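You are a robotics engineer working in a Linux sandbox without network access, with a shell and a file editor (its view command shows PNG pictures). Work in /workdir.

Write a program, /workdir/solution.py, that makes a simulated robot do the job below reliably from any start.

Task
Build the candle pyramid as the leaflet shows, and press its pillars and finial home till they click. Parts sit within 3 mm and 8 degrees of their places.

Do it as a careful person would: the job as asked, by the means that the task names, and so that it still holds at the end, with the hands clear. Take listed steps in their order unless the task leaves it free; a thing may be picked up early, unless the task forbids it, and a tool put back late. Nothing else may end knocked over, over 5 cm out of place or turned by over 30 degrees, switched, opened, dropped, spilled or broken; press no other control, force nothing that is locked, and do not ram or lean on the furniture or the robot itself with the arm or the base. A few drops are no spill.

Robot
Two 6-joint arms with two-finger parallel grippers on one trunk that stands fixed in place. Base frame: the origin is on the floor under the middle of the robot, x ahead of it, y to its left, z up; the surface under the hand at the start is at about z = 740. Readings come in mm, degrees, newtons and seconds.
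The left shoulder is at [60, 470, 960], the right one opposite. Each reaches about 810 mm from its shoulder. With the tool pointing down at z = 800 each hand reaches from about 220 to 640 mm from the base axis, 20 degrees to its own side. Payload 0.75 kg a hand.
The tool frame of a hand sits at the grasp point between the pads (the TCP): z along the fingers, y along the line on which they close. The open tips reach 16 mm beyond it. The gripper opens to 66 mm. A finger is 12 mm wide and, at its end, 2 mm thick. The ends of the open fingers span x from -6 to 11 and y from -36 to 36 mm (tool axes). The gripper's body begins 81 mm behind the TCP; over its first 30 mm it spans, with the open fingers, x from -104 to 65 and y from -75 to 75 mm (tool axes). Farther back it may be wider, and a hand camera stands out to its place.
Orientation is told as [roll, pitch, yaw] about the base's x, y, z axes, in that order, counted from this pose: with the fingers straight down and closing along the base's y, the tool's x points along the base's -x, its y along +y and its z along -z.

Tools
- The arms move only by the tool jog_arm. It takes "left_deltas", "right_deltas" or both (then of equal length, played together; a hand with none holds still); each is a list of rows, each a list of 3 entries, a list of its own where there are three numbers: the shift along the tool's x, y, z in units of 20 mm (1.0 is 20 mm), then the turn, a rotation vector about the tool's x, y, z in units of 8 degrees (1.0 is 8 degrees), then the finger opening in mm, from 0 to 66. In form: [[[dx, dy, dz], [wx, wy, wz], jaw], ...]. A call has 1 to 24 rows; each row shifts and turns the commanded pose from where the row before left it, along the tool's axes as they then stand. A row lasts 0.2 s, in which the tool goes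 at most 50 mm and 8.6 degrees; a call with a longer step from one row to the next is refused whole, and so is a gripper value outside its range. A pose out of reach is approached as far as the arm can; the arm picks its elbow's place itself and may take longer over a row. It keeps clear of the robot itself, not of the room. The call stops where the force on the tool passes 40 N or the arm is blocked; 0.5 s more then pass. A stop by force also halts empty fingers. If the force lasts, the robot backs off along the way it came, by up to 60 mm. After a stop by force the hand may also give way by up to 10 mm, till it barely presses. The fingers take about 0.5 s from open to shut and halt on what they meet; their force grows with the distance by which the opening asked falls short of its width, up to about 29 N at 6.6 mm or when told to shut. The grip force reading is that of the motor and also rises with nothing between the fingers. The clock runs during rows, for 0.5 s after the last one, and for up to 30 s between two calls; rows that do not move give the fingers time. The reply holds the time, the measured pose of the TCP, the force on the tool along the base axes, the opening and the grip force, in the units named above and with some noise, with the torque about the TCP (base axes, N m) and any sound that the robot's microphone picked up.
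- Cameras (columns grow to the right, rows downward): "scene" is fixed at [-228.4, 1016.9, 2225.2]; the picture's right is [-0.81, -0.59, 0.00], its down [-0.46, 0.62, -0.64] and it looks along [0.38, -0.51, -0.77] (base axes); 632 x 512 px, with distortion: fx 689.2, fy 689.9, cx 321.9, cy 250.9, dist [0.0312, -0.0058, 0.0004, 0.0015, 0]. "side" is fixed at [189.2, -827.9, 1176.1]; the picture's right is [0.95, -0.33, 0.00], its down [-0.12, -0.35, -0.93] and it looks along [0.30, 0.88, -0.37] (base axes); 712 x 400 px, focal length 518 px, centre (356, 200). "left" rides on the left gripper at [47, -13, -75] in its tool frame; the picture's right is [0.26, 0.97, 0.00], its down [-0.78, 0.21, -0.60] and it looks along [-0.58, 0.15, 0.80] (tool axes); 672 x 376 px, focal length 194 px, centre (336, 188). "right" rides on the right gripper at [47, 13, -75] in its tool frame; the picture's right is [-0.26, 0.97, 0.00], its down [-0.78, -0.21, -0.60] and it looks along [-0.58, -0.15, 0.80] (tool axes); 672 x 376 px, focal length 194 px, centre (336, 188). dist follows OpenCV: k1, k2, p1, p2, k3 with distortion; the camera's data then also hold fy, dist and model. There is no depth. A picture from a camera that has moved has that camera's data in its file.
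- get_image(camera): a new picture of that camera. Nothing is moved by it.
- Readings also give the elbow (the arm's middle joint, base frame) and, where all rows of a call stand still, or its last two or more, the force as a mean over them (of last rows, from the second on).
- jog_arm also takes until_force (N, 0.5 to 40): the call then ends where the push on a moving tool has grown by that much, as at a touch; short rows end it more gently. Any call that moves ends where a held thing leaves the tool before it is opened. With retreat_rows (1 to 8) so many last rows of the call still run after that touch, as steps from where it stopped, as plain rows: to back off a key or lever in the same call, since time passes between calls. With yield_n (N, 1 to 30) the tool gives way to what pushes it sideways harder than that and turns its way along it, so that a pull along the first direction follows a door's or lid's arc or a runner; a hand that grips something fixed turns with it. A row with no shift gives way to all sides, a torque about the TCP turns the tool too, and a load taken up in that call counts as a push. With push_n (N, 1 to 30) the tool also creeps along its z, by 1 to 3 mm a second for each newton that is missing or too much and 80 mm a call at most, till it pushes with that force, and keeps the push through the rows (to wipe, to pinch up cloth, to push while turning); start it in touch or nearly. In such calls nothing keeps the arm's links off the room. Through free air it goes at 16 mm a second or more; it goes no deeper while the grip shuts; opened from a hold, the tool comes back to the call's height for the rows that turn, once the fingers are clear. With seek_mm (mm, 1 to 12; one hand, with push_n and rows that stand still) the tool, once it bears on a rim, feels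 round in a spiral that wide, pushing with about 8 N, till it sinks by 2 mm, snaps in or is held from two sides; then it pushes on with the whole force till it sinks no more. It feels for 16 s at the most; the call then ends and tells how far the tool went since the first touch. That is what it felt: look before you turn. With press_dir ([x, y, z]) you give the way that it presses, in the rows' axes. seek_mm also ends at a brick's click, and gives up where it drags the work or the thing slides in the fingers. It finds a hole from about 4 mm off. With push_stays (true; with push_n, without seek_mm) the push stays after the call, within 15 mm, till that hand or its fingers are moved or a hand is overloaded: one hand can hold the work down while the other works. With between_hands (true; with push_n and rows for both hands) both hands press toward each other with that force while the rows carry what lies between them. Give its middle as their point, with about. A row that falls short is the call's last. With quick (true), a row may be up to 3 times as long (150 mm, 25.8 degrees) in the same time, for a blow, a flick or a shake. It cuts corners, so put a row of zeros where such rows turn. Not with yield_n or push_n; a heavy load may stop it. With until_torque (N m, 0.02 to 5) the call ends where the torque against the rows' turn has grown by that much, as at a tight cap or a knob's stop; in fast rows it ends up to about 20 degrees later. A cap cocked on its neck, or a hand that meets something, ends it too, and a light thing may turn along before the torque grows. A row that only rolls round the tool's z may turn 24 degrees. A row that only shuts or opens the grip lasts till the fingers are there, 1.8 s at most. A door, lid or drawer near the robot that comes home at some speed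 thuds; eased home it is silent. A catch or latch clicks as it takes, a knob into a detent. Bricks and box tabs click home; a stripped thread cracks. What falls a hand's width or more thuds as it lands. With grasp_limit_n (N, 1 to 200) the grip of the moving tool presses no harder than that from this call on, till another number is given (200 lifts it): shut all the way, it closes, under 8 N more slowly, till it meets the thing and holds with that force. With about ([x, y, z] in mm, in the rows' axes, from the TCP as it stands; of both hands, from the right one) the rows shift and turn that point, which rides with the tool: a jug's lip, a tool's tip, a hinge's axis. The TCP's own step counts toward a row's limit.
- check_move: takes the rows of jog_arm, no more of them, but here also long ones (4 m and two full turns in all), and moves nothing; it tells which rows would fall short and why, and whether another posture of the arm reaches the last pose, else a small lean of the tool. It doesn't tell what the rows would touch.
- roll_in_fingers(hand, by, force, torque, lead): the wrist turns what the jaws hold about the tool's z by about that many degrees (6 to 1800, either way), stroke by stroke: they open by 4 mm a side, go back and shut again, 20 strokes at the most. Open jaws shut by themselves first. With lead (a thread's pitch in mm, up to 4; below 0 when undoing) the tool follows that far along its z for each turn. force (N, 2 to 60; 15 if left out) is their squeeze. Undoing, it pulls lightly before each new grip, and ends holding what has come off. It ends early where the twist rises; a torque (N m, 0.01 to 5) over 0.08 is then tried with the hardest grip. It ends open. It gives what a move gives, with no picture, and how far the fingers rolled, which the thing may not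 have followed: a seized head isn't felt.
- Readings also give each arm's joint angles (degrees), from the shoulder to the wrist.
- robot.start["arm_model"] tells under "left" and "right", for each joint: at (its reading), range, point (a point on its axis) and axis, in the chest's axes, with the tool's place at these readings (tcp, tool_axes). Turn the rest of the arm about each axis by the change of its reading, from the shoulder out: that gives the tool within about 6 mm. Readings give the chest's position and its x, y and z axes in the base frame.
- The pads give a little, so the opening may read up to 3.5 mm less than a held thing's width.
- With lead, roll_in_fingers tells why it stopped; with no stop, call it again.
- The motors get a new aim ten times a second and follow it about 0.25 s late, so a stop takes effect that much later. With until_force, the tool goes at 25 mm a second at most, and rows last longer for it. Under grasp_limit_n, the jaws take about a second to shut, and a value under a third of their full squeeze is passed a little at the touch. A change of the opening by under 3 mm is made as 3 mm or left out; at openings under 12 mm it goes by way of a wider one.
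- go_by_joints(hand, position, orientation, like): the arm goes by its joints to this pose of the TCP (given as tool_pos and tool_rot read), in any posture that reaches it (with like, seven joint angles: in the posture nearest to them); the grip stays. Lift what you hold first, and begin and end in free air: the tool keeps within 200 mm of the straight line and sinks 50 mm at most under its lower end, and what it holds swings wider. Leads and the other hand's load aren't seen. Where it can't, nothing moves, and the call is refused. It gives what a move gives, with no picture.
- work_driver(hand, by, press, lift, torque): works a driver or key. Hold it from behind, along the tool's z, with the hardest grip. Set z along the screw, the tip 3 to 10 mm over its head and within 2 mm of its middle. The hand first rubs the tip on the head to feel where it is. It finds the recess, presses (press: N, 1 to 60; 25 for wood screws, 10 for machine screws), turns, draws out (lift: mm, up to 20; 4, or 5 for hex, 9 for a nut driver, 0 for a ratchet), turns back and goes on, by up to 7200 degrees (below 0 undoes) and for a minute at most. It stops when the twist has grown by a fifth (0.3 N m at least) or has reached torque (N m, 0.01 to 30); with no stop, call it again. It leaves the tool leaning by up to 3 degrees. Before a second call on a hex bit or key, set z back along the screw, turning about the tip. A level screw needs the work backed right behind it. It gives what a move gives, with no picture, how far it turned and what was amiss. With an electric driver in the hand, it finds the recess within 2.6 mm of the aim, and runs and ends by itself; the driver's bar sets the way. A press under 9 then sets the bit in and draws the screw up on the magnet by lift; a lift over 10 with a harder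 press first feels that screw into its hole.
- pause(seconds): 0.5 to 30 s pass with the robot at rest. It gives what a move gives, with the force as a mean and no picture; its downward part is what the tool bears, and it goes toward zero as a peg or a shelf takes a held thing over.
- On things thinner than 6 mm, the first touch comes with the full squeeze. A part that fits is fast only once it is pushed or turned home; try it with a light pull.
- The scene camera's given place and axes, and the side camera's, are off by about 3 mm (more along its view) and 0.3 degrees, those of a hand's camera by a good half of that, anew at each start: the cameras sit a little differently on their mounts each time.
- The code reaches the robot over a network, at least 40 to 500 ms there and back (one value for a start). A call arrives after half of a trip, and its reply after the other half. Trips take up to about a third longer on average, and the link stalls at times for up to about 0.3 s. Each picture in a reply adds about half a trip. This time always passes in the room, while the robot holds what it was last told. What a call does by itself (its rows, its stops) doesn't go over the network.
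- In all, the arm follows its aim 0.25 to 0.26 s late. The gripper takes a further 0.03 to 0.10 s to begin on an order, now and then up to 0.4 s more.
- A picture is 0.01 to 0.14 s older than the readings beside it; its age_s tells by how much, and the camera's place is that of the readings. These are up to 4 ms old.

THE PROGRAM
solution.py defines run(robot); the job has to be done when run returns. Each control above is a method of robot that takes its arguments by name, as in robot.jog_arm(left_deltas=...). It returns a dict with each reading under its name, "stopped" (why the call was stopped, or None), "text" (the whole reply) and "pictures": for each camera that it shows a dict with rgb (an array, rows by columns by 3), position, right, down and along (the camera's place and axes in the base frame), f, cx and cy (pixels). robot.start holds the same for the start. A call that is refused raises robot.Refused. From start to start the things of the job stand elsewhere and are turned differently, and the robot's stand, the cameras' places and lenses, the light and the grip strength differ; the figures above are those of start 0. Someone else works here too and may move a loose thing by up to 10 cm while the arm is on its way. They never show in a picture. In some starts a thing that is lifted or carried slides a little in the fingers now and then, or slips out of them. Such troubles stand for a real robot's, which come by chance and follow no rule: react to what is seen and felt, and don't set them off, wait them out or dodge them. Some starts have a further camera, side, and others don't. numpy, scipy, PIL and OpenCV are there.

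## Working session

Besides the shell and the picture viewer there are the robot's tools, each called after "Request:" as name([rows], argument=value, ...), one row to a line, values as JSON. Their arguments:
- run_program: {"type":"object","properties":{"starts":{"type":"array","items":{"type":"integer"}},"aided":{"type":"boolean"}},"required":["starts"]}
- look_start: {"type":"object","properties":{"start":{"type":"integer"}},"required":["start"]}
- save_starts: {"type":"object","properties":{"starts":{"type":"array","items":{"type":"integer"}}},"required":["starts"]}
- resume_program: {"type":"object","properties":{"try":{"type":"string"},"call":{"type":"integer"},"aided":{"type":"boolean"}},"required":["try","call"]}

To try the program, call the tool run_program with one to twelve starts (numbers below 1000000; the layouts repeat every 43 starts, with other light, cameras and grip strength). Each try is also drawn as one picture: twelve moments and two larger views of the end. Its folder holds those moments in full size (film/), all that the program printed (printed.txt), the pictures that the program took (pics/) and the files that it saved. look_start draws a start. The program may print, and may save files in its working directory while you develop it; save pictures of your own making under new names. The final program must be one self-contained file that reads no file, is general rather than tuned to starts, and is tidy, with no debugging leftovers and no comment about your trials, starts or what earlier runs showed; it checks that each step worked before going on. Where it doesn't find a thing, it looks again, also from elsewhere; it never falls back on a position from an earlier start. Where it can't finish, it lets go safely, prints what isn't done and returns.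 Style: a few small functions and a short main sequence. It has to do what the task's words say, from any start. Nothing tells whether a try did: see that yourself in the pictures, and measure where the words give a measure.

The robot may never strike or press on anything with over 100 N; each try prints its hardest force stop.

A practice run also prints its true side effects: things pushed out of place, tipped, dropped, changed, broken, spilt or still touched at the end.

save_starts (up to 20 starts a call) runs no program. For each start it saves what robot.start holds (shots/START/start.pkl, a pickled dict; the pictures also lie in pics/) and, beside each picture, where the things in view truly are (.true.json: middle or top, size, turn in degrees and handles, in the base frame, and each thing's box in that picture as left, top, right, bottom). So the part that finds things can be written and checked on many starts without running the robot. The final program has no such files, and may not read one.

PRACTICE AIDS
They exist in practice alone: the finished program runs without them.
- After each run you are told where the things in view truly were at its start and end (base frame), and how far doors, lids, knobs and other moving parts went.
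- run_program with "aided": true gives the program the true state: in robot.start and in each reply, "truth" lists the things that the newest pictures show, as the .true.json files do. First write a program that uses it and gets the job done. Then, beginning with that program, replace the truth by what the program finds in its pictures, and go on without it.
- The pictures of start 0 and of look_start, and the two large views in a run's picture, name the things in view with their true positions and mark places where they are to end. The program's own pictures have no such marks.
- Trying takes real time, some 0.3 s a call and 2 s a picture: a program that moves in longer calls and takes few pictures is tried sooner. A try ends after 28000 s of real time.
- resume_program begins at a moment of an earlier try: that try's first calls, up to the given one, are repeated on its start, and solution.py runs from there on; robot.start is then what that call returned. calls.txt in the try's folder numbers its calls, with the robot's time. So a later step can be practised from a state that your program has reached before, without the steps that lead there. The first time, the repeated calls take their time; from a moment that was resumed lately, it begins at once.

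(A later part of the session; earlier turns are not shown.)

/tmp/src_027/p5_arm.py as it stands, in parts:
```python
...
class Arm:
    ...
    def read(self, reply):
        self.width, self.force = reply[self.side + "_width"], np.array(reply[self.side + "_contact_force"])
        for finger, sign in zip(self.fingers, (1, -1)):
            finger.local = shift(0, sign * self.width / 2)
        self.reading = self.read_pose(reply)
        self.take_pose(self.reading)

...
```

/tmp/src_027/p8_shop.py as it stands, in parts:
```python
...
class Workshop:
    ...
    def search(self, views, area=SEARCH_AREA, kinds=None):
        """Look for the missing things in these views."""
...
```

```bash
cd /workdir; awk -F'[][ ]+' '$2>=500 && $2<=715' runs/027_start480/out.txt | grep -v "doubted\|  at \| close \|aside\|moved?" | cut -c1-210 | head -120
```

```text
[500 719 3683]   width 3.9 5
[502 720 3692]   held (46, 0.5895765958972611) [ 0.21  0.03  0.46  0.01  0.54 -0.05] 3.9 None
[502 720 3692]   along? [0.61 0.31 0.22] -0.1
[502 720 3692]   carry 0 [ -51.   26.   77.   -3.   74. -137.]
[505 727 3725]   held (42, 0.5060057251564566) [-0.1   0.29 -0.3   0.06 -0.7  -0.46] 3.9 (124, 0.6538887416483983)
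[507 729 3738]   held (39, 0.5260222387821211) [-0.01  0.04  0.02 -0.05 -0.17 -0.04] 3.9 (129, 0.6723939652756996)
[509 732 3750]   held (38, 0.5534900050293148) [-0.07  0.13 -0.1  -0.16 -0.37 -0.13] 3.9 (146, 0.6484362042040152)
[515 740 3810]   left (135, 0.4753987219767051) True
[515 740 3810] SITS vane [-0.13 -0.12  0.36  2.12]
[515 740 3810] STEP vane 6
[515 740 3811] PASS 242 inf None
[515 740 3812]   turns inf {}
[515 740 3812] PLAN vane None inf
[515 740 3813] PASS 1586 9.52 ('left', 19, array([15. ,  0. ,  9.4]), array([ 0.21,  0.7 , -0.68]), 3)
[518 751 3857]   near vane (249, 0.39382788442952693) [  7.37  24.8  -23.23   0.19  -0.12  -0.16]
[518 751 3858]   twin vane 0.66 0.52 -1.33
[520 754 3867]   near vane (278, 0.513956271252063) [  2.06  13.51 -11.81  -0.    -0.1    0.32]
[524 759 3884]   width 17.9 19
[526 761 3894]   held (296, 0.2941440105138487) [ 2.8  -0.15  0.23  0.28 -2.46  0.5 ] 17.9 None
[526 761 3894]   turns inf {}
[526 761 3894]   onward right inf None
[526 761 3894] TROUBLE vane 6 the hands can't meet
[528 764 3910] STEP vane 6
[528 764 3911]   carry 0 [ -7.  40.  97.  -7.  73. -14.]
[530 769 3934]   held (294, 0.41598058056149206) [ 0.16  0.1   0.03  0.63 -0.33  0.04] 17.9 None
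[536 777 3967]   left (259, 0.5238780187167172) True
[536 777 3967] STEP vane 6
[536 777 3967] PASS 242 0.9 ('left', 1.6, array([66.  , -4.65,  7.21]), array([-0.19,  0.62, -0.76]), 3)
[536 777 3968]   turns inf {}
[536 777 3968] PLAN vane None inf
[536 777 3972] PASS 1586 2.7 ('left', 1.6, array([66.  , -4.65,  7.21]), array([-0.19,  0.62, -0.76]), 3)
[538 785 3998]   near vane (250, 0.41650632193407683) [ -3.7   18.29 -24.26  -1.    -0.88  -0.33]
[538 785 3999]   twin vane 0.48 0.34 -1.11
[540 788 4011]   near vane (256, 0.34894769439553436) [ -4.82  10.43 -12.02  -0.32   0.32   0.1 ]
[544 795 4036]   width 1.0 1.6
[546 796 4045]   held (189, 0.3576313106125182) [-0.76  1.59  2.54 -8.6  -0.9  -2.66] 1.0 None
[546 796 4046]   turns inf {120: 6.5}
[546 796 4046]   rotor 60.0 3.0251808168321137
[549 805 4084]   near vane (102, 0.5067479842168396) [ 18.26   6.82 -29.69  -0.05  -0.06   0.42]
[551 807 4098]   near vane (115, 0.4339530748681397) [  5.23   2.67 -14.88  -0.59  -0.18   0.22]
[559 819 4220]   turns inf {30: 5.7, 60: 5.8}
[559 819 4221]   rotor 30.0 3.0960417121674557
[561 822 4236]   near vane (112, 0.4261237480421761) [  6.68  18.33 -28.87   0.41   0.07  -0.57]
[563 824 4253]   near vane (115, 0.2801631695684022) [  2.22   8.25 -10.95   0.17  -0.14   0.02]
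[571 836 4379]   onward right 5.4 (5, array([10. ,  0. , 12.5]), array([-0.1 ,  0.  , -0.99]), 25.0)
[571 836 4379]   meeting 3.79 [387. -84. 958.] (array([-80.,  54.,  51.,  72.,  63.,  31.]), array([ 0.89, -0.23, -0.4 ])) (array([ 26.,  32.,  89.,  69.,  83., 118.]), array([-0.47,  0.81, -0.34]))
[574 847 4421]   held (218, 0.4081418873507502) [ 0.25 -0.06 -0.17  0.86  0.62  0.24] 1.0 None
[576 854 4442]   near vane (148, 0.5861605171219132) [-21.1   34.36  -7.11   3.57  -1.73   6.01]
[578 856 4449]   near vane (176, 0.5179232608601365) [-9.47 13.59 -4.1   0.58  1.37  1.04]
[580 858 4459]   width 4.2 5
[583 861 4471]   given (204, 0.5551178117396788)
[584 861 4478]   held (68, 0.6604788003540119) [-0.25 -1.09  0.53  1.12  0.65  0.9 ] 4.2 None
[584 861 4478]   carry 0 [  63.   48.   37.   -3.   90. -163.]
[587 879 4536]   astray [ 0.11  1.08 -2.64 -0.01  1.21 -0.47]
[588 879 4538]   held (67, 0.3028454239499086) [ 0.01  0.18 -0.06 -0.11 -0.15 -0.21] 3.9 (117, 0.5962418799392653)
[590 882 4548]   held (66, 0.35792097781118337) [-0.02  0.15 -0.08 -0.04 -0.14 -0.21] 3.9 (120, 0.6024551023026673)
[592 884 4559]   held (65, 0.3482858782730908) [ 0.09  0.06  0.17  0.06  0.17 -0.13] 3.9 (128, 0.5904737472635648)
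[595 889 4577]   BLOCKED vane (0, 0) 1.3
[596 889 4580]   held (67, 0.41861593599578084) [ 1.44  0.07  1.4   0.06  0.63 -0.18] 3.9 (128, 0.6629171315275133)
[596 889 4581]   FELT vane [ 0.23 -1.76  1.27] [-0.78 -2.38  0.83] [-0.65 -2.42  0.12] [ 0.24 -0.1  -0.97]
[598 892 4606]   held (69, 0.3867949227211744) [-0.02  0.01 -0.02  0.03 -0.06 -0.02] 3.9 (120, 0.6928258963668465)
[600 894 4616]   held (68, 0.39498131138441733) [ 0.09 -0.    0.12  0.16  0.15 -0.09] 3.9 (139, 0.6370122798597303)
[603 899 4642]   BLOCKED vane (0, 0) -1.1
[604 899 4645]   held (66, 0.4290647650015657) [ 0.21 -0.    0.26  0.03  0.15 -0.01] 3.9 (136, 0.6268529854231497)
[604 899 4645]   FELT vane [ 0.48 -0.94 -1.06] [-0.   -1.11 -0.26] [-0.07 -1.1  -0.01] [ 0.28 -0.09 -0.96]
[606 901 4666]   held (68, 0.4021280276971131) [ 0.02  0.04  0.04 -0.09  0.04  0.03] 3.9 (129, 0.45835360637357614)
[606 901 4667]   across 4.4 (95, array([ 272.,  197., 1004.]))
[608 906 4687]   ACROSS vane (89, 0.2828610650756422) [-0.65  0.54  1.28] [-0.64  1.49 -0.33]
[610 908 4695]   held (66, 0.2625336244368029) [ 0.32  0.13  0.29  0.56  0.58 -0.55] 3.9 (146, 0.6152039645747753)
[610 908 4696] TROUBLE vane 6 out of reach
[611 910 4703] STEP vane 6
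[611 910 4703]   turns inf {}
[611 910 4705]   carry 97 [10. 33. 99. -1. 47.  9.]
[615 922 4751]   held (73, 0.2664451867497457) [-0.13  0.12 -0.13 -0.46 -0.2   0.05] 3.9 None
[620 928 4774]   left (138, 0.07490495355304455) False
[620 928 4774] TROUBLE vane 6 it didn't stay where it was put
[626 938 4807]   twin vane 0.76 0.67 -1.45
[626 938 4807] found vane [ 532. -399.  749.] [ 0.16 -0.99  0.04]
[626 938 4807] STEP vane 6
[626 938 4807] PASS 242 1.06 ('right', 1.6, array([66.  , -4.65,  7.21]), array([-0.05,  0.67, -0.74]), 3)
[628 942 4819]   near vane (227, 0.527483932741064) [ -6.33  23.12 -27.33   0.01  -1.17  -1.21]
[628 942 4819]   twin vane 0.68 0.54 -0.14
[630 944 4825]   near vane (256, 0.4834545110219678) [ -3.13  10.82 -14.32  -0.06   0.1   -0.33]
[634 949 4841]   width 1.0 1.6
[636 951 4846]   held (223, 0.6149513804112821) [-0.95 -0.03 -0.14 -0.68  1.67 -0.44] 1.0 None
[636 951 4847]   onward left 2.62 (5, array([10. ,  0. , 12.5]), array([ 0.17,  0.  , -0.98]), 25.0)
[636 951 4847]   meeting 2.56 [ 332. -242.  960.] (array([ 10.,  20., 109.,  60.,  77.,  -3.]), array([-0.27,  0.83, -0.5 ])) (array([-60.,  56.,  44., -66.,  30., -45.]), array([-0.  , -0.94, -0.34]))
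[638 954 4859]   held (224, 0.5256967162656744) [ 0.02 -0.03 -0.07  0.04 -0.15  0.16] 1.0 None
[640 959 4880]   near vane (155, 0.42781520282027863) [ -2.43 -39.81  -7.23  -1.49   0.9    2.06]
[642 961 4889]   near vane (147, 0.4082034979607387) [  1.98 -16.1   -0.65  -0.4   -0.37   0.07]
[646 967 4910]   width 3.9 5
[649 969 4920]   given (236, 0.5718984147293211)
[650 969 4923]   held (65, 0.23789903453360534) [ 0.49 -0.56  0.58  0.42  0.46  0.36] 3.9 None
[650 969 4923]   carry 0 [-53.  34.  65. -10.  83.  89.]
[654 980 4963]   held (66, 0.3841072782381303) [-0.01  0.14  0.03  0.16 -0.18 -0.38] 3.9 (207, 0.3887477657803183)
[656 984 4976]   held (65, 0.40925673348066977) [ 0.07  0.12  0.12  0.02 -0.02 -0.19] 3.9 (197, 0.37117595617657323)
[658 988 4993]   held (64, 0.32574045136405344) [-0.02  0.05  0.06 -0.07 -0.09 -0.04] 3.9 (222, 0.26971477918091236)
[664 998 5051]   left (135, 0.3948231796782068) True
[664 998 5051] SITS vane [-0.14  0.19  0.34  1.81]
[664 998 5051] STEP finial 1
[664 998 5052]   stand up 6.29 ('left', array([ 0.,  0., 17.]), array([-0.67, -0.01, -0.74]))
[667 1010 5085]   near finial (65, 0.3327045378352864) [ 25.87  -7.88 -22.97  -0.05  -0.52   0.05]
[667 1010 5085]   twin finial 0.56 0.32 -0.67
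[669 1012 5093]   near finial (70, 0.36515947041488617) [ 14.17  -2.87 -10.17  -0.06  -0.43   0.04]
[673 1018 5109]   width 13.0 10.6
[675 1019 5117]   held (53, 0.27390240108573116) [-0.62 -0.17 -0.09  1.26 -1.02  0.89] 12.6 None
[675 1019 5117]   carry 0 [-29.  49.  82.  22.  88.  21.]
[677 1025 5142]   held (52, 0.46067892245384096) [-1.05 -0.05 -0.17 -0.98 -0.74 -0.49] 12.6 None
[683 1033 5171]   left (71, 0.564074109729859) True
[683 1033 5171] STEP finial 1
[683 1033 5171] PLAN finial left 0.96 [ 0.  0. 31.] [ 0.05  0.05 -1.  ] [-17.  22. 117.   0.  38.  -4.]
[685 1038 5184]   near finial (63, 0.4387459616582876) [  2.96  -1.32 -34.72   0.07  -0.07   0.38]
[685 1038 5184]   twin finial 0.59 0.55 -0.07
[687 1040 5191]   near finial (74, 0.4171708936100357) [  2.19  -0.73 -15.63  -0.25   0.21   0.35]
[689 1043 5201]   width 14.6 15.6
[691 1045 5208]   held (63, 0.3142015734387146) [-0.42  0.07 -0.06 -0.27 -1.17  0.05] 14.6 None
[691 1045 5208]   carry 0 [-54.  32.  63.   1.  83.  -2.]
[693 1050 5227]   held (63, 0.22681518315003873) [ 0.01  0.01  0.01 -0.04  0.03  0.05] 14.6 (125, 0.3156375079739619)
[695 1054 5242]   held (63, 0.20389053641556656) [ 0. -0.  0.  0.  0. -0.] 14.6 (121, 0.2530886954304342)
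[697 1057 5257]   held (63, 0.23663398054564044) [ 0. -0.  0.  0.  0. -0.] 14.6 (122, 0.24455016184202805)
```

```bash
cd /workdir; cat > /tmp/t98.py <<'E'
import glob,re,numpy as np
for d in sorted(glob.glob('/workdir/runs/02[0457]_start*')):
    try: L=open(d+'/out.txt').read().split('\n')
    except: continue
    i=0
    while i<len(L):
        if 'PRESS finial' in L[i]:
            j=i+1;P=[];snap=False;w=None;cl=None
            while j<len(L) and 'STEP' not in L[j] and 'INSPECT' not in L[j]:
                if ' push ' in L[j]:
                    m=re.search(r'push (\d+).*force \[([^\]]*)\] moved \[([^\]]*)\].*\] ([\d.]+)$',L[j]);P.append((int(m[1]),np.array(m[2].split(),float),np.array(m[3].split(),float),float(m[4])))
                if 'snap' in L[j]: snap=True
                if ' width ' in L[j]: w=L[j].split('width')[1].split()
                if ' close ' in L[j]: cl=L[j].split('close')[1]
                j+=1
            m=re.search(r'finial (\w+) [\d.]+ \[([^\]]*)\]',L[i])
            z=np.array(m[2].split(),float) if m else None
            print(d[-12:],'OK ' if snap else 'NO ',m and m[1][0],z is not None and 'tilt %2.0f'%np.degrees(np.arccos(min(1,-z[2]/np.linalg.norm(z)))),w and (w[0],w[1][:4]),P and 'F %s mv %s w %s'%(P[-1][1],P[-1][2][:3],[p[3] for p in P]))
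            i=j
        else: i+=1
E
python3 /tmp/t98.py; grep -n "finial" src/p3_parts.txt
```

```text
41:    "finial": rod(HOLE, -0.05, 0, 3.1) + rod(RED, 0, 7.9, 7.3) + rod(RED, 7, 28, 5.35)Traceback (most recent call last):
  File "/tmp/t98.py", line 18, in <module>
    print(d[-12:],'OK ' if snap else 'NO ',m and m[1][0],z is not None and 'tilt %2.0f'%np.degrees(np.arccos(min(1,-z[2]/np.linalg.norm(z)))),w and (w[0],w[1][:4]),P and 'F %s mv %s w %s'%(P[-1][1],P[-1][2][:3],[p[3] for p in P]))
                                                                                                                                                          ~^^^
IndexError: list index out of range
```

```bash
cd /workdir; W=200 bash /tmp/lg 027 480 695 731 "doubted\|aside\|SITS [tvhcpsy]" | head -50; echo; W=200 bash /tmp/lg 027 484 570 625 "doubted\|aside\|  at " | head -50
```

```text
695 moved? finial 59.0 0.2 -> 0.24 [-3.78 0.55 0.91 -0.96 -4.66 0.62]
695 held (63, 0.20) [0. -0. 0. 0. 0. -0.] 14.6 (121, 0.25)
695 moved? base 1352.0 0.4 -> 0.4 [-0.08 0.12 -0. 0. -0. 0.28]
695 moved? hub 938.0 0.41 -> 0.41 [-0.03 -0.35 -0.63 -0.11 -0.09 -0.12]
696 at [0. 0. 4.] [0.82 -0.11 0.15 0.04 0.08 0.17] [4.6 -7. 0.2]
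697 moved? finial 64.0 0.24 -> 0.22 [0.18 0.9 -0.21 -1.58 0.3 0.4]
697 held (63, 0.23) [0. -0. 0. 0. 0. -0.] 14.6 (122, 0.24)
698 at [0. 0. 3.6] [0.77 -0.21 -0.45 -0.11 -0.08 -0.01] [3.9 -6.6 1.9]
699 at [0. 0. 3.2] [-0.58 0.25 -0.16 0.11 -0.03 0.09] [-0.4 0.1 -0.5]
700 at [0. 0. -4.] [0.04 -0.14 0.41 0.05 0.05 0.09] [0.1 -0.9 1.6]
701 at [0. 0. -11.5] [2.09 -2.52 6.15 -0.73 -0.43 0.11] [2. -2.4 13.1]
704 moved? base 1392.0 0.39 -> 0.4 [-0.05 0.02 -0. 0. -0. -0.01]
704 moved? finial 60.0 0.11 -> 0.21 [-1.57 -0.8 0.35 -2.84 0.18 -0.12]
704 moved? hub 954.0 0.4 -> 0.4 [0.09 -0.17 -0.01 -0.26 1.15 120.11]
704 moved? finial 58.0 0.11 -> 0.23 [-2.38 -1.92 -0.54 -4.4 1.57 -0.33]
704 left (63, 0.11) False
704 TROUBLE finial 1 it didn't stay in its place
706 STEP finial 1
706 SITS finial [0. 0.08 2.3 0.87]
706 STEP the click of finial 1
706 PRESS finial left 1.02 [-0.08 0.11 -0.99] [-58. 33. 57. 10. 90. 6.]
708 near finial (54, 0.08) [5.86 3.09 -34.98 -0.22 0.03 0.3]
708 moved? base 1259.0 0.39 -> 0.4 [0.04 -0.01 -0. 0. -0. 0.01]
708 moved? finial 55.0 0.09 -> 0.15 [1.64 -2.45 0.03 0.18 1.89 -0.5]
710 near finial (61, 0.07) [1.73 1.3 -16.87 -0.12 -0.02 -0.09]
710 moved? base 1272.0 0.39 -> 0.4 [0.06 -0.04 -0. 0. -0. -0.1]
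710 moved? finial 58.0 0.08 -> 0.17 [-0.96 -1.52 0.14 -1.59 2.95 0.23]
710 moved? finial 57.0 0.08 -> 0.18 [-1.6 -2.07 0. -3.01 3.48 -0.15]
711 close [0.96 -1.71 2.78 0.06 0.06 0.16]
712 close [0.39 -0.48 0.23 -0.14 0.16 0.19]
713 width 6.2 5.196463023465867
714 push 8 bend [-0. 0.89 0.62 -0.2 0.09 -0.] force [0.6 -2.9 16.2] moved [-0.09 0.2 -0.1 -0.18 -0.09 -0.09] dq [0.01 -0.24 0.43 -0.02 -0.4 0.04] 6.2
715 >> None heard: snap
715 push 14 bend [-0. 1.56 1.08 -0.35 0.15 -0.] force [-1.5 2.1 17.5] moved [-1.09 2.5 -1.84 0.59 0.39 -0.01] dq [0.05 -0.06 0.42 -0.03 0.33 0.11] 6.6
719 moved? base 1243.0 0.4 -> 0.4 [-0.05 -0.08 -0. 0. -0. -0.02]
719 moved? finial 55.0 0.09 -> 0.15 [1.35 0.13 -0.01 0.14 2.96 -0.09]
719 moved? finial 55.0 0.09 -> 0.14 [0.33 -2.05 -0.09 -2.14 3.94 -0.03]
719 SITS finial [0. 0.08 2.3 0.87]
731 INSPECT [('turntable', array([0.64, 0.56, 0.59, 0.58, 0.61])), ('hub', array([0.49, 0.63, 0.55, 0.56, 0.55])), ('vane', array([0.73, 0.64, 0.59, 0.77, 0.64])), ('vane', array([0.65, 0.66, 0.66, 0.
731 SITS turntable [-0.15 0.67 -1.24 0.69]
731 SITS hub [0.78 -0.38 1.17 0.72]
731 SITS vane [0.17 0.57 0.25 3.09]
731 SITS vane [0.51 -0.08 0.3 2.62]
731 SITS vane [0.29 0.34 0.26 2.15]
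731 SITS vane [0.5 0.35 0.16 2.19]
731 SITS vane [0.59 0.36 0.34 2.4]
731 SITS vane [0.67 0.29 0.24 2.15]
731 SITS fir [0.17 0.11 0.77 0.53]
731 SITS toadstool [0.27 -0.09 0.21 0.15]
731 SITS snowman [-0.03 0.02 0.53 0.01]

572 held (83, 0.45) [0.24 -0.02 0.17 -0.01 0.43 0.01] 3.7 (132, 0.60)
573 at [0. 0. 8.] [-0.14 0.56 -3.49 0.45 0.23 -0.02] [0. -0.5 1.6]
574 held (86, 0.44) [0.08 0.01 0.11 0.05 0.22 -0.06] 3.7 (123, 0.62)
575 at [0. 0. 4.] [0.39 -0.13 -0.49 0.12 0.04 -0.04] [4.7 -4. 1.]
576 held (83, 0.45) [-0.07 -0.04 -0.1 0.28 -0.15 -0.09] 3.7 (128, 0.62)
577 at [-0. 0. -4.] [0.82 -0.2 0.29 0.11 -0.05 -0.36] [3.4 -5.5 0.9]
578 at [-0. 0. -8.5] [0.76 0.1 0.42 -0.03 -0.09 -0.24] [3.9 -4.4 0.8]
579 at [-0. 0. -17.5] [0.31 -1.59 3.07 -0.12 -0.49 -0.39] [-0.6 1. 12.2]
582 left (159, 0.48) True
582 SITS vane [-0.11 -0.06 0.58 1.75]
582 STEP finial 1
582 stand up 6.7 ('left', array([0., -0., 31.]), array([-0.89, 0.22, -0.41]))
585 near finial (101, 0.10) [-3.97 -17.08 -19.14 -1.26 -0.64 -0.03]
585 twin finial 0.78 0.38 -0.98
585 moved? finial 95.0 0.1 -> 0.69 YES [2.25 4.3 2.61 0.1 4.41 0.5]
585 TROUBLE finial 1 out of reach
587 STEP finial 1
587 stand up 13.02 ('left', array([0., -0., 31.]), array([-0.89, 0.26, -0.37]))
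587 handier finial [3, 19, 25, 27] 0.69 10.6
589 near finial (98, 0.65) [-2.07 -0.36 -34.86 -1.83 -1.12 0.88]
589 twin finial 0.75 0.44 -0.42
591 near finial (115, 0.60) [-2.18 -2.48 -17. -0.21 1.57 0.31]
593 close [1.67 -1.32 -0.88 0.46 0.41 -0.07]
594 close [1.25 -0.65 0.05 -0.14 0.48 -0.06]
595 width 9.6 10.6
597 held (83, 0.57) [0.63 -0.16 0.07 -0.62 -0.37 0.27] 9.6 None
597 carry 3 [-22. 28. 112. -2. 39. -16.]
599 held (85, 0.56) [0.17 -0.06 -0.02 -0.48 0.58 -0.01] 9.6 None
605 left (102, 0.65) True
605 STEP finial 1
605 stand up 1.91 ('left', array([0., -0., 31.]), array([-0.79, 0.01, -0.62]))
607 near finial (95, 0.64) [-19.23 -3.05 -25.29 0.13 -0.82 0.6]
607 twin finial 0.74 0.33 -1.39
609 near finial (105, 0.67) [-12.2 -0.36 -13.39 0.76 0.06 0.08]
610 close [0.84 -1.29 0.49 0.21 0.41 0.24]
611 close [1.13 0.48 1.32 0.04 0.11 0.07]
612 width 14.3 15.6
614 held (101, 0.49) [0.26 0.13 -0.06 -0.3 0.42 0.12] 14.3 None
614 carry 2 [8. 50. 82. -45. 81. 139.]
616 moved? finial 95.0 0.36 -> 0.33 [-0.42 0.06 -0.14 -0.2 0.85 -0.12]
616 held (97, 0.36) [0.05 0. 0.04 0.03 -0.05 0.12] 14.3 None
621 moved? finial 92.0 0.36 -> 0.35 [-0.08 -0.53 -0.15 -1.2 0.38 -1.48]
621 left (90, 0.36) True
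621 STEP finial 1
621 PLAN finial left 0.93 [0. -0. 31.] [0.1 -0.18 -0.98] [-14. 29. 105. 11. 36. -32.]
623 near finial (72, 0.57) [8.7 -0.3 -31.97 -0.35 -0.03 -0.13]
623 twin finial 0.71 0.53 -0.17
625 near finial (82, 0.50) [3.48 0.86 -15.16 -0.24 -0.19 0.26]
```

```bash
cd /workdir; sed -i 's/w and (w\[0\],w\[1\]\[:4\])/w and [x[:4] for x in w]/; s/02\[0457\]/02[457]/' /tmp/t98.py; python3 /tmp/t98.py; sed -n 36,46p src/p3_parts.txt
```

```text
024_start444 OK  l tilt  8 ['6.4', '5.44'] F [ 1.3 -2.  15.5] mv [-1.1   0.78 -0.99] w [6.8]
024_start445 OK  l tilt 14 ['5.6', '8.52'] F [ 1.4 -1.9 17.4] mv [-0.99  0.73 -1.46] w [6.0]
024_start446 OK  l tilt  8 ['5.1', '7.15'] F [ 0.5 -1.3 12.7] mv [-1.4   1.51 -2.72] w [6.2]
024_start447 OK  r tilt 14 ['4.9', '11.1'] []
024_start448 OK  r tilt 14 ['5.8', '6.20'] F [ 2.3  1.8 28.9] mv [-0.96 -1.6  -3.22] w [6.1, 6.8, 6.8]
024_start449 OK  r tilt  8 ['6.0', '7.86'] []
024_start450 OK  l tilt 14 ['4.1', '9.40'] F [ 0.2 -0.4 12.9] mv [-1.84  1.68 -1.37] w [4.1]
024_start451 NO  l tilt  8 ['6.8', '6.06'] []
024_start451 OK  l tilt  8 ['4.4', '2.77'] F [-0.5  1.2 24.1] mv [-0.12  0.31 -4.97] w [5.3, 6.1, 7.1]
024_start452 OK  l tilt 20 ['5.3', '8.02'] F [ 2.5 -0.8 29.8] mv [-1.47  2.73 -2.54] w [5.6, 6.2, 6.2]
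024_start453 OK  l tilt  8 ['4.5', '7.75'] []
025_start455 OK  l tilt  8 ['4.9', '8.04'] F [-1.7  2.1 18.8] mv [-1.99  0.9  -3.33] w [6.1, 6.5]
025_start456 OK  l tilt  8 ['5.9', '5.77'] F [-0.8  0.  13.3] mv [-1.59  1.31 -1.39] w [6.5]
025_start457 OK  l tilt 20 ['5.5', '5.88'] F [-1.9  1.7 12.8] mv [-1.67  1.21 -0.86] w [5.9]
025_start458 OK  l tilt 14 ['6.2', '5.87'] []
025_start459 OK  l tilt  8 ['5.3', '7.28'] F [ 2.6 -2.  27.5] mv [-0.28  0.5  -4.65] w [6.5, 7.2, 7.6]
025_start460 OK  l tilt  8 ['5.9', '7.67'] F [ 1.9 -2.8 21.9] mv [-1.22  0.6  -1.74] w [6.2, 6.4]
025_start461 OK  l tilt  8 ['6.4', '7.37'] F [-2.2  2.4 24.4] mv [-1.71  0.71 -2.05] w [6.7, 7.5]
025_start462 OK  r tilt  8 ['5.5', '7.91'] F [-0.8 -0.9 14. ] mv [-1.78 -1.54  0.05] w [6.2]
025_start463 OK  l tilt 14 ['4.9', '7.58'] F [-4.8  5.4 24. ] mv [-1.9   2.78 -3.43] w [6.1, 6.1, 6.8]
025_start464 OK  r tilt 20 ['6.2', '4.49'] F [ 1.4  2.8 14.8] mv [-1.52 -2.   -1.58] w [6.5]
025_start465 OK  l tilt  8 ['6.4', '5.67'] F [ 1.9 -0.7 20.7] mv [ 0.28  1.19 -1.79] w [6.4, 6.4]
027_start478 NO  l tilt 14 ['5.4', '8.82'] F [-2.4  5.2 38.1] mv [ 0.38  2.66 -1.02] w [5.7, 6.0, 6.0, 6.3, 6.6, 6.6]
027_start478 NO  l tilt 14 ['6.0', '9.02'] F [-0.7  1.5 37.5] mv [-1.28  2.19 -1.58] w [6.3, 6.6, 6.9, 7.2, 7.2]
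027_start478 OK  l tilt 14 ['5.4', '9.54'] F [ 2.3 -1.8 27.6] mv [-1.33  1.65 -2.36] w [5.1, 4.8, 4.5]
027_start479 OK  r tilt 14 ['5.3', '9.47'] F [ 2.7  3.1 23.7] mv [-0.47 -1.25 -1.68] w [5.1, 4.6]
027_start480 OK  l tilt  8 ['6.2', '5.19'] F [-1.5  2.1 17.5] mv [-1.09  2.5  -1.84] w [6.2, 6.6]
027_start481 OK  r tilt  8 ['5.1', '7.05'] F [-1.  -1.4 18.2] mv [-0.9  -2.58 -3.12] w [5.9, 6.4]
027_start482 OK  l tilt 14 ['5.3', '6.65'] F [-0.6  1.5 20.6] mv [-2.36  2.56 -2.88] w [5.9, 6.3]
027_start483 OK  l tilt  8 ['5.1', '8.98'] F [-2.   3.6 37.4] mv [-1.64  3.21 -1.82] w [5.1, 5.5, 5.7, 5.9, 5.9]
027_start484 OK  l tilt  8 ['5.3', '8.40'] F [-0.8  1.  18.3] mv [-2.52  1.09 -3.18] w [6.2, 6.8]
027_start485 OK  l tilt  8 ['6.1', '7.47'] []
027_start486 OK  l tilt 14 ['5.5', '6.80'] F [ 1.1 -0.4 26.4] mv [-0.8   1.97 -3.18] w [6.2, 6.7, 6.9]
027_start487 OK  l tilt  8 ['5.9', '6.63'] F [-1.7  2.9 18. ] mv [-1.8   1.49 -1.81] w [5.9, 5.9]
027_start488 OK  l tilt 14 ['5.7', '7.23'] F [ 0.4 -0.1 20.4] mv [-1.68  1.91 -1.91] w [6.0, 6.3]
027_start489 OK  l tilt 14 ['4.5', '7.83'] []
    + copies(socket(WOOD, 0, 10, 11.9~, 4.2~), [shift(*at) for at in PILLAR_SOCKETS]) + socket(WOOD, 0, 10, 12.1~, 3.1~),
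    "hub": rod(WOOD, 0, 18.1, 27.1) + rod(WOOD, 18, 28.1, 2.9) + copies(block(HOLE, -5, 5, -2.5, 2.5, 18.9, 19), SLOTS),
    "vane": stack(WOOD, (-15.1, -3.8, 3.8, -1.3, 1.3), (-13, -5, 5, -2.5, 2.5), (0, -5, 5, -2.5, 2.5))
    + block(WOOD, -5, 24, -2.55, 2.55, 0, 18.8)
    + copies(leaf(BLADE, 1.6, (20.9, 6.3), (78.9, 20.5), (83.3, 18.5), (88.3, 8.5), (90, 3)), [BLADE_PITCH]),
    "finial": rod(HOLE, -0.05, 0, 3.1) + rod(RED, 0, 7.9, 7.3) + rod(RED, 7, 28, 5.35)
    + turned(RED, (23.7, 5.1), (26.7, 7.8), (35.1, 7.8), (45.5, 0.7)),
    "right board": block(BOARD, -182.5~, 111.3~, -131.1~, 127.1~, -8, 0)
    + copies(socket(BOARD, 0, 11.3~, 12.1~, 8.1~), [shift(*at) for at in CANDLE_STANDS])
    + copies(socket(BOARD, 0, 12.9~, 8.9~, 4.5), [shift(*at) for at in PILLAR_STANDS])
    + copies(socket(BOARD, 0, 7.2~, 9.1~, 4.6~), [shift(*at) for at in FIGURE_STANDS])
```

```bash
cd /workdir; for a in "486 660 690" "487 568 600" "485 580 625" "484 492 512" "479 60 135" "480 22 50" "482 22 40"; do echo "== $a"; W=180 bash /tmp/lg 027 $a "doubted\|aside\|  at \|SITS\|close" | head -34; done
```

```text
== 486 660 690
664 moved? base 1441.0 0.42 -> 0.42 [0.02 -0.02 0. 0. -0. -0.02]
664 left (139, 0.43) True
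664 STEP finial 1
664 stand up inf None
664 handier finial [6, 18, 27, 27] 0.86 14.6
667 near finial (91, 0.07) [-5.83 9.4 -29.19 0.19 -0.47 -0.21]
667 twin finial 0.51 0.34 -0.95
667 moved? finial 96.0 0.08 -> 0.34 [2.06 2.11 2.45 2.37 1.1 -3.3]
667 TROUBLE finial 1 it isn't where it was
673 twin finial 0.6 0.51 -0.45
673 found finial [503. 238. 750.] [0.95 -0. -0.3]
673 STEP finial 1
673 stand up inf None
673 handier finial [6, 18, 27, 27] 2.85 14.6
675 near finial (89, 0.47) [0.45 -2.79 -34.56 -0.36 -0.07 1.25]
675 twin finial 0.61 0.31 -1.16
677 near finial (97, 0.49) [2.1 -1.76 -13.86 0.02 0.05 0.24]
678 close [3.11 -1.48 0.68 0.15 0.29 0.01]
679 close [1.32 -0.05 -0.21 0.15 0.38 0.01]
680 width 13.1 14.6
682 held (68, 0.46) [-0.16 0.22 -0.22 0.5 -0.1 -0.01] 13.1 None
682 carry 2 [7. 24. 128. -52. 35. 96.]
684 held (69, 0.47) [0.09 -0. -0.34 0.17 -0.46 -0.13] 13.1 None
690 left (88, 0.60) True
690 STEP finial 1
690 stand up 1.62 ('left', array([0., 0., 31.]), array([-0.72, -0.2 , -0.67]))
== 487 568 600
572 left (156, 0.50) True
572 STEP finial 1
572 stand up inf None
572 handier finial [4, 15, 24, 27] 2.07 14.6
574 near finial (93, 0.21) [5.46 10.44 -35.71 -0.09 0.16 0.7]
574 twin finial 0.44 0.25 -1.09
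574 moved? finial 74.0 0.21 -> 0.28 [0.09 0.14 -2.42 -1.89 5.61 -0.44]
574 TROUBLE finial 1 it isn't where it was
576 STEP finial 1
576 stand up inf None
576 handier finial [4, 15, 24, 27] 3.54 10.6
578 near finial (96, 0.46) [-2.15 -3.13 -35.9 0.15 0.32 -0.25]
578 twin finial 0.65 0.25 -1.28
580 near finial (106, 0.41) [-2.89 -0.23 -18.96 0.06 0.36 -0.36]
580 moved? finial 108.0 0.42 -> 0.45 [-0.52 0.06 -0.47 -1.12 -0.71 0.34]
581 close [0.9 -1.08 0.44 -0.14 0.03 0.14]
582 width 9.6 10.6
584 held (70, 0.49) [-0.58 0.18 -0.58 0.29 -0.88 -0.59] 9.6 None
584 carry 3 [-20. 22. 131. 27. 34. 141.]
587 moved? finial 71.0 0.31 -> 0.31 [-0.33 -0.08 0.45 0.32 -0.01 0.2]
587 held (71, 0.31) [-0.09 -0.03 0.09 0.04 0.09 0.26] 9.6 None
593 moved? finial 94.0 0.31 -> 0.31 [-0.29 0.08 0.13 2.61 2.82 0.01]
593 left (98, 0.31) True
593 STEP finial 1
593 stand up 2.03 ('left', array([-0., 0., 31.]), array([-0.76, 0.2 , -0.62]))
596 near finial (95, 0.44) [-24.15 0.76 -27.53 -0.36 -0.22 0.24]
596 twin finial 0.65 0.29 -1.39
598 near finial (107, 0.50) [-10.65 0.65 -12.34 0.37 0.05 -0.19]
599 close [-0.21 -0.57 2.03 0.04 0.18 0.16]
600 width 14.5 15.6
== 485 580 625
580 left (132, 0.44) True
580 STEP vane 6
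580 PASS 242 inf None
580 turns 10.8 {}
580 PLAN vane left 10.76 [9.5 0.8 13.8] [0. 0.54 -0.84] [-5. 26. 147. -90. 40. 1.]
580 PASS 1586 6.74 ('left', 19, array([15. , -0. , 9.4]), array([0.01, 0.27, -0.96]), 3)
582 near vane (233, 0.25) [0.04 8.84 -31.9 0.03 0.08 0.01]
582 twin vane 0.65 0.48 -1.75
582 moved? vane 231.0 0.26 -> 0.52 YES [1.25 1.14 -0.09 1.11 -0.24 -0.16]
584 near vane (259, 0.47) [-0.09 4.69 -15.89 -0.05 -0.11 0.01]
585 close [1. 1.32 0.64 0.1 -0.03 -0.27]
586 close [1.89 -0.15 -0.31 -0.01 -0.01 -0.36]
587 width 17.6 19
589 held (261, 0.53) [-0.02 0.5 -0.08 0.72 -0.21 -0.83] 17.6 None
589 turns inf {}
589 onward right inf None
589 TROUBLE vane 6 the hands can't meet
591 STEP vane 6
591 carry 12 [-17. 32. 104. 4. 42. 16.]
593 held (260, 0.53) [0.06 -0.05 -0.08 0.13 0.09 0.11] 17.6 None
599 left (218, 0.64) True
599 STEP vane 6
599 PASS 242 1.06 ('left', 1.6, array([66. , -4.65, 7.21]), array([0.48, 0.45, -0.75]), 3)
599 turns inf {}
599 PLAN vane None inf
599 PASS 1586 2.86 ('left', 1.6, array([66. , -4.65, 7.21]), array([0.48, 0.45, -0.75]), 3)
601 near vane (223, 0.38) [15.8 19.16 -25.66 -0.48 -0.58 -0.03]
601 twin vane 0.46 0.34 -0.11
601 moved? vane 217.0 0.38 -> 0.49 YES [3.07 3.2 -5.24 1.34 -6.13 -1.11]
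603 near vane (239, 0.17) [9.2 9.84 -8.77 0.42 0.38 0.33]
603 moved? vane 224.0 0.17 -> 0.32 [6.41 6.25 -6.21 2.6 -10.98 -4.94]
603 TROUBLE vane 6 it isn't where it was
607 STEP vane 6
607 PASS 242 1.54 ('left', 1.6, array([66. , -4.65, 7.21]), array([-0.04, 0.73, -0.68]), 3)
== 484 492 512
492 near vane (249, 0.69) [15.41 -1.8 -29.27 -0.42 -0.17 0.25]
494 near vane (245, 0.62) [6.58 0.37 -14.03 0.04 -0.03 0.04]
495 close [2.77 0.38 1.33 0.03 0.18 -0.06]
496 close [3.09 0.47 0.96 -0.14 0.46 0.06]
497 close [3.09 0.5 0.96 0.15 0.46 0.23]
498 width 27.9 29
500 moved? vane 264.0 0.05 -> 0.23 [-3.52 -0.2 2.04 1.25 0.35 1.22]
500 moved? vane 264.0 0.05 -> 0.23 [-3.52 -0.2 2.04 1.25 0.35 1.22]
500 moved? vane 260.0 0.05 -> 0.45 YES [-5.44 -0.43 4.7 1.99 0.32 1.46]
500 held (260, 0.45) [-4.39 -0.3 3.24 1.99 0.32 1.46] 27.9 None
500 along? [0.06 0.39 0.71] 23.3
501 TROUBLE vane 5 its stand came along
505 STEP vane 5
505 PASS 242 6.33 ('left', 10, array([-0. , -1.5, -9.]), array([-0.03, -0.16, -0.99]), 3)
505 turns 8.0 {}
505 PLAN vane left 7.98 [9.5 0.8 13.8] [-0. 0.45 -0.89] [-2. 46. 74. 3. 36. 3.]
507 near vane (231, 0.74) [16.24 -0.76 -31.82 0.82 -0.2 -0.28]
509 near vane (234, 0.69) [6.85 0.77 -13.92 -0.01 0.28 -0.25]
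510 close [1.61 1.58 2.1 -0.05 0.28 -0.09]
511 close [1.71 1.62 2.06 -0.04 0.08 -0.11]
512 close [1.9 1.59 1.66 -0.13 0.29 -0.27]
== 479 60 135
74 twin vane 0.45 0.39 -1.17
74 found vane [665. 390. 754.] [0.18 -0.98 -0.08]
74 STEP the base
77 near base (772, 0.44) [13.39 7.55 -31.16 0.05 0.03 -0.4]
79 near base (817, 0.40) [6.17 6.37 -13.38 0.26 -0.38 0.02]
79 moved? base 812.0 0.4 -> 0.44 [-0.07 -0.25 -0. -0. -0. 0.13]
80 close [-0.36 1.19 -0.48 -0.01 -0.1 -0.05]
81 width 21.6 21.4
81 slide right [-144.9 35.25 0.01 -0. 0.01 38.13] [47. 45. 80. 23. 38. -43.]
82 slid [2.41 -5.19 -0.57 -0.53 0.41 -0.24] [5.5 3.2 -4.3]
85 moved? base 775.0 0.09 -> 0.15 [1.03 1.52 -0. 0. 0. -0.48]
85 moved? base 728.0 0.09 -> 0.56 YES [0.67 1.44 -0.03 -0.14 0.11 -25.65]
85 left (728, 0.56) False
85 TROUBLE the base it didn't stay where it was put
87 STEP the base
90 near base (632, 0.55) [5.78 -9.03 -30.79 0. -0.27 -0.26]
92 near base (672, 0.52) [1.28 -3.24 -13.51 0.16 0.17 0.17]
93 close [-0.67 -1.18 -0.12 0.06 0.12 -0.1]
94 width 21.2 21.4
94 slide left [-2.84 3.88 0.02 0.12 -0.1 25.77] [-56. 50. 69. 7. 42. -21.]
95 slid [-0.25 0.95 0.19 0.42 0.4 -0.18] [-0.7 0.8 -4.]
98 moved? base 735.0 0.26 -> 0.59 YES [-0.09 -0.34 0. 0. 0. -8.]
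98 left (735, 0.58) True
98 STEP making room for the pyramid
100 near finial (113, 0.31) [7.78 -6. -28.54 -0.86 -0.47 0.1]
100 twin finial 0.54 0.28 -0.51
100 moved? finial 103.0 0.31 -> 0.35 [0.76 0.03 -2.49 -2.28 -1.67 0.11]
102 near finial (127, 0.35) [2.41 -0.52 -15.13 0.44 -0.12 -0.11]
102 moved? finial 113.0 0.36 -> 0.34 [1.7 0.03 -4.47 1.85 -6.49 0.03]
103 close [0.48 -0.14 1.05 -0.03 0.12 0.1]
104 width 14.3 15.6
106 held (122, 0.42) [-0.07 0.01 -0.32 0.31 0.39 -0.73] 14.3 None
106 carry 9 [2. 38. 96. -15. 37. 56.]
108 held (123, 0.52) [0.02 -0. -0.06 -0.05 -0. 0.06] 14.3 None
== 480 22 50
25 right board [0.57, 0.56, 0.6, 0.54, 0.46, 0.47]
25 left board [0.45, 0.46, 0.62, 0.58, 0.59, 0.57]
25 found base [483. 99. 756.] [-0. -0.01 1.]
25 link [-10.18 4.37 2.71]
25 stand 0.18 [-8.1 -6.05 8.66 -27.6 15.67 3.98]
25 stand 0.77 [0.25 -0.49 -0.22 -1.77 1.73 0.18]
25 stand 0.75 [0.11 -0.31 -0.42 -1.42 1.52 0.11]
25 stand 0.75 [0.08 -0.03 -0.46 -0.52 1.62 0.2]
25 stand 0.74 [-0.16 -0.86 -0.85 -3.75 1.56 0.58]
25 stand 0.73 [-0.12 0.11 -1.36 -1.95 1.18 -0.04]
25 found turntable [315. -142. 767.] [0.01 -0. 1.]
25 found hub [331. 304. 763.] [0. -0.01 1.]
25 twin vane 0.74 0.64 -1.14
25 found vane [322. 476. 752.] [-0. -0.84 0.54]
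25 found fir [313. -255. 776.] [-0.01 0.01 1.]
25 found toadstool [408. -283. 771.] [0.01 0.01 1.]
25 found snowman [524. -183. 775.] [0.02 0. 1.]
25 twin finial 0.48 0.41 -0.28
25 found finial [510. 231. 747.] [1. -0. 0.01]
25 STEP the base
27 near base (806, 0.47) [10.83 -1.74 -31.84 -0.11 -0.08 0.34]
29 near base (827, 0.47) [5.96 -1.49 -14.78 -0.42 -0.24 0.05]
30 close [-0.59 -0.53 -1.28 0.23 -0.14 -0.05]
31 width 21.4 21.4
31 slide left [-122.09 -39.8 -0.01 0. -0. -64.43] [-52. 38. 93. -8. 36. 27.]
32 slid [2.97 5.79 0.1 0.45 0.5 0.78] [3.6 -3.3 -5.5]
35 moved? base 806.0 0.04 -> 0.19 [-1.49 -3.97 0.01 -0. -0. -7.58]
35 moved? base 705.0 0.04 -> 0.51 YES [-1. -2.87 0.01 -0.1 0.07 31.29]
35 left (705, 0.51) False
35 TROUBLE the base it didn't stay where it was put
37 STEP the base
40 near base (741, 0.57) [3.7 10.54 -29.91 0.34 -0.2 -0.07]
42 near base (768, 0.53) [1.86 5.95 -12.13 0.38 -0.05 -0.1]
43 close [-0.79 -0.22 -1.34 -0.09 -0.24 0.06]
== 482 22 40
25 right board [0.62, 0.61, 0.63, 0.58, 0.51, 0.53]
25 left board [0.54, 0.58, 0.63, 0.71, 0.7, 0.64]
25 found base [552. 48. 756.] [0.01 -0.01 1.]
25 link [1.15 4.39 0.34]
25 stand 0.77 [0.05 -0.38 -0.83 -1.81 1.75 0.13]
25 stand 0.77 [0.01 -0.32 -0.68 -2.16 1.73 0.14]
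25 stand 0.77 [-0. -0.52 -0.44 -2.05 1.65 0.33]
25 stand 0.77 [0.05 -0.39 -0.82 -2.51 1.39 0.23]
25 stand 0.17 [15.35 -1.22 5.99 -4.74 18.54 8.99]
25 stand 0.0 [4.16 -9.93 -2.21 -9.77 -6.72 7.03]
25 found turntable [441. -177. 768.] [0.01 -0. 1.]
25 found hub [385. 289. 764.] [0.02 -0. 1.]
25 twin vane 0.79 0.7 -1.35
25 found vane [617. 376. 751.] [-0.13 -0.66 0.74]
25 twin vane 0.63 0.54 -1.25
25 found vane [670. 501. 752.] [0.18 -0.98 0.03]
25 found fir [391. -355. 776.] [0. 0.01 1.]
25 found toadstool [511. -360. 770.] [0.01 -0.01 1.]
25 found snowman [432. -279. 774.] [-0.01 0.01 1.]
25 twin finial 0.59 0.51 -0.16
25 found finial [618. 223. 752.] [0.94 0.02 -0.35]
25 STEP the base
27 near base (894, 0.26) [9.93 -10.98 -30.79 -0.01 -0.27 0.4]
27 moved? base 885.0 0.26 -> 0.32 YES [-0.57 -0.09 0. 0. -0. 0.67]
27 moved? base 817.0 0.32 -> 0.52 YES [0.09 0.14 -0.01 -0. -0.22 79.42]
27 TROUBLE the base out of reach
29 STEP the base
31 near base (747, 0.57) [14.42 -6.08 -30.22 -0.24 -0.11 -0.35]
33 near base (774, 0.56) [6.9 -2.37 -13.45 -0.07 -0.19 -0.43]
34 close [1.2 1.17 -1.07 -0.32 -0.01 -0.02]
35 close [1.78 0.66 -0.71 -0.31 0.19 -0.01]
36 width 20.5 21.4
36 slide left [-145.72 -23.76 -0.03 0.03 0.1 -88.53] [-45. 49. 72. -27. 51. 78.]
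37 slid [2.94 4.29 -0.41 0.41 -0.15 0.52] [-3.9 5. -0.4]
```

```bash
cd /workdir; cat > /tmp/t99.py <<'E'
import glob,re,numpy as np
for d in sorted(glob.glob('/workdir/runs/02[457]_start*')):
    try: L=open(d+'/out.txt').read().split('\n')
    except: continue
    out=[]
    for i,l in enumerate(L):
        if 'heard: snap' in l or re.search('heard:.*snap',l):
            m=re.search(r'push (\d+).*force \[([^\]]*)\]',L[i+1])
            prev=[re.search(r'force \[([^\]]*)\]',x) for x in L[i-1:i] if ' push ' in x]
            if m: out.append('%2s:%4.1f(%s)'%(m[1],float(m[2].split()[2]),prev[0][1].split()[2] if prev else '-'))
            else: out.append('early       ')
    print(d[-12:],' | '.join(out))
E
python3 /tmp/t99.py
```

```text
024_start442 14:18.6(13.3) | 14:15.5(13.) | early       
024_start443  8:11.9(-) |  8:13.0(-) | early       
024_start444  8:12.9(-) | 14:19.4(15.1) |  8:15.5(-)
024_start445 14:17.4(15.4) |  8:13.1(-) |  8:17.4(-)
024_start446 14:21.9(16.2) | early        |  8:12.7(-)
024_start447  8:13.3(-) | 14:19.8(15.) | early       
024_start448 14:18.3(14.8) | 20:31.4(19.7) | 20:28.9(17.5)
024_start449 20:27.3(19.5) | 14:20.9(13.9) | early       
024_start450 14:19.6(13.1) | 20:25.4(19.1) |  8:12.9(-)
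024_start451 14:15.9(13.6) | 14:19.6(13.7) | 20:24.1(17.2)
024_start452 14:20.2(14.1) |  8:12.7(-) | 20:29.8(19.7)
024_start453  8:13.6(-) | 14:17.2(13.3) | early       
025_start454 14:19.0(15.2) | 14:15.9(14.1) | early       
025_start455 14:18.5(12.9) | 20:21.9(18.1) | 14:18.8(11.9)
025_start456 14:20.2(13.4) |  8:14.0(-) | early       
025_start457  8:14.2(-) | 14:18.1(13.6) |  8:12.8(-)
025_start458  8:11.3(-) | 14:19.6(14.2) | early       
025_start459 20:23.8(18.6) | early        | 20:27.5(18.2)
025_start460  8: 9.2(-) |  8:13.8(-) | 14:21.9(13.5)
025_start461  8:12.3(-) |  8:10.1(-) | 14:24.4(18.5)
025_start462  8:15.1(-) | 14:19.4(14.) |  8:14.0(-)
025_start463  8:12.6(-) | 20:27.1(19.8) | 20:24.0(21.3)
025_start464  8:15.3(-) | 14:21.9(13.3) |  8:14.8(-)
025_start465  8:11.7(-) |  8:13.2(-) | 14:20.7(14.2)
027_start478  8:10.2(-) | 14:18.0(13.1) | 20:27.6(18.)
027_start479  8:10.1(-) |  8:12.8(-) | 14:23.7(11.7)
027_start480 14:19.2(12.1) |  8:13.5(-) | 14:17.5(16.2)
027_start481  8:11.5(-) |  8:11.3(-) | 14:18.2(14.2)
027_start482 14:20.6(15.9) | 14:17.1(13.8) | 14:20.6(14.5)
027_start483 14:20.3(15.1) | 14:18.0(14.4) | 30:37.4(33.9)
027_start484  8:15.3(-) |  8:13.2(-) | 14:18.3(12.1)
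027_start485 14:22.3(14.2) |  8:14.0(-) | early       
027_start486 early        | 20:26.0(21.1) | 20:26.4(18.4)
027_start487  8:13.0(-) | 14:19.6(15.7) | 14:18.0(13.)
027_start488 14:18.4(14.5) |  8:14.5(-) | 14:20.4(14.1)
027_start489  8:14.3(-) | 14:21.9(13.8) | early       
```

```bash
cd /workdir; grep -l "left the tool\|slipped out" runs/02[04567]_start*/printed.txt | while read f; do echo "$f: $(grep 'left the tool\|slipped out' $f | cut -c1-60 | tr '\n' ';')"; done; W=200 bash /tmp/lg 027 479 110 140 "doubted\|aside\|  at \|SITS\|close" | head -30
```

```text
runs/025_start456/printed.txt: Setback with the click of finial 1: stopped in row 4 (left h;
runs/025_start459/printed.txt: Setback with the click of finial 1: stopped in row 4 (left h;
runs/025_start465/printed.txt: Setback with the click of finial 1: stopped in row 3 (left h;
runs/026_start475/printed.txt: Setback with turntable 1: stopped in row 4 (right hand): the;Setback with vane 6: stopped in row 22 (left hand): the held;
runs/027_start479/printed.txt: Setback with turntable 1: stopped in row 1 (right hand): the;
113 left (111, 0.47) True
113 STEP turntable 1
113 PLAN turntable right 0.68 [-0. 0. 35.] [0.27 -0.3 -0.91] [23. 21. 123. 43. 36. -100.]
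115 near turntable (509, 0.60) [-1.48 13.24 -31.43 0.04 0.47 -0.01]
117 near turntable (556, 0.59) [-2.35 5.57 -14.12 0.12 0.58 0.04]
118 close [0.06 0.97 0.27 -0.1 0.13 0.03]
119 width 14.0 15.2
121 moved? turntable 517.0 0.03 -> 0.12 [17.52 -2.35 6.58 2.5 11.79 -3.3]
121 moved? turntable 517.0 0.03 -> 0.12 [17.52 -2.35 6.58 2.5 11.79 -3.3]
121 moved? turntable 545.0 0.03 -> 0.12 [19.39 -0.91 10.36 -0.7 18.55 -2.35]
121 moved? turntable 488.0 0.03 -> 0.12 [5.18 0.72 11.43 -0.37 -6.79 2.27]
121 moved? turntable 480.0 0.03 -> 0.04 [19.31 -0.09 -10.46 -0.27 35.48 -0.3]
121 moved? turntable 327.0 0.03 -> 0.03 [-27.86 1.95 2.79 -2.57 -46.37 1.03]
121 moved? turntable 518.0 0.03 -> 0.08 [10.88 -11.11 14.8 20.72 12.52 -6.81]
121 moved? turntable 516.0 0.03 -> 0.16 [8.73 10.96 2.44 -19.59 2.14 1.49]
121 moved? turntable 515.0 0.03 -> 0.18 [16.61 1.32 17.45 0.98 5.28 5.34]
121 moved? turntable 528.0 0.03 -> 0.11 [22.02 0.61 5.82 -0.93 19.95 0.82]
121 moved? turntable 493.0 0.03 -> 0.26 [12.61 -0.17 24.11 2.22 -1.87 4.61]
121 moved? turntable 423.0 0.03 -> 0.07 [20.29 -1.05 -2.17 -1.35 40.85 -3.99]
121 moved? turntable 439.0 0.03 -> 0.3 [7.14 -0.19 25.67 1.31 -13.03 2.68]
121 moved? turntable 514.0 0.03 -> 0.25 [14.35 -5.59 21.32 15.59 1.28 6.64]
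121 moved? turntable 522.0 0.03 -> 0.2 [14.56 5.15 24.11 -11.91 4.8 3.38]
121 moved? turntable 512.0 0.03 -> 0.26 [15.51 0.35 21.44 2.26 4.26 5.28]
121 moved? turntable 532.0 0.03 -> 0.13 [18.38 0.48 16.51 2.42 12.43 5.19]
121 moved? turntable 480.0 0.03 -> 0.24 [11.43 -0.69 23.79 3.12 -4.69 4.59]
121 moved? turntable 424.0 0.03 -> 0.04 [26.86 -1.23 2.72 -2.01 47.43 -5.68]
121 moved? turntable 440.0 0.03 -> 0.3 [6.7 -1.95 28.57 5.9 -15.19 6.23]
121 moved? turntable 518.0 0.03 -> 0.23 [14.42 -5.67 22.26 16.13 1.7 6.71]
121 moved? turntable 518.0 0.03 -> 0.28 [14.21 4.91 26.17 -11.5 4.08 3.42]
121 held (498, 0.03) [0. 0. 0. 0. 0. 0.] 0.7 None
```

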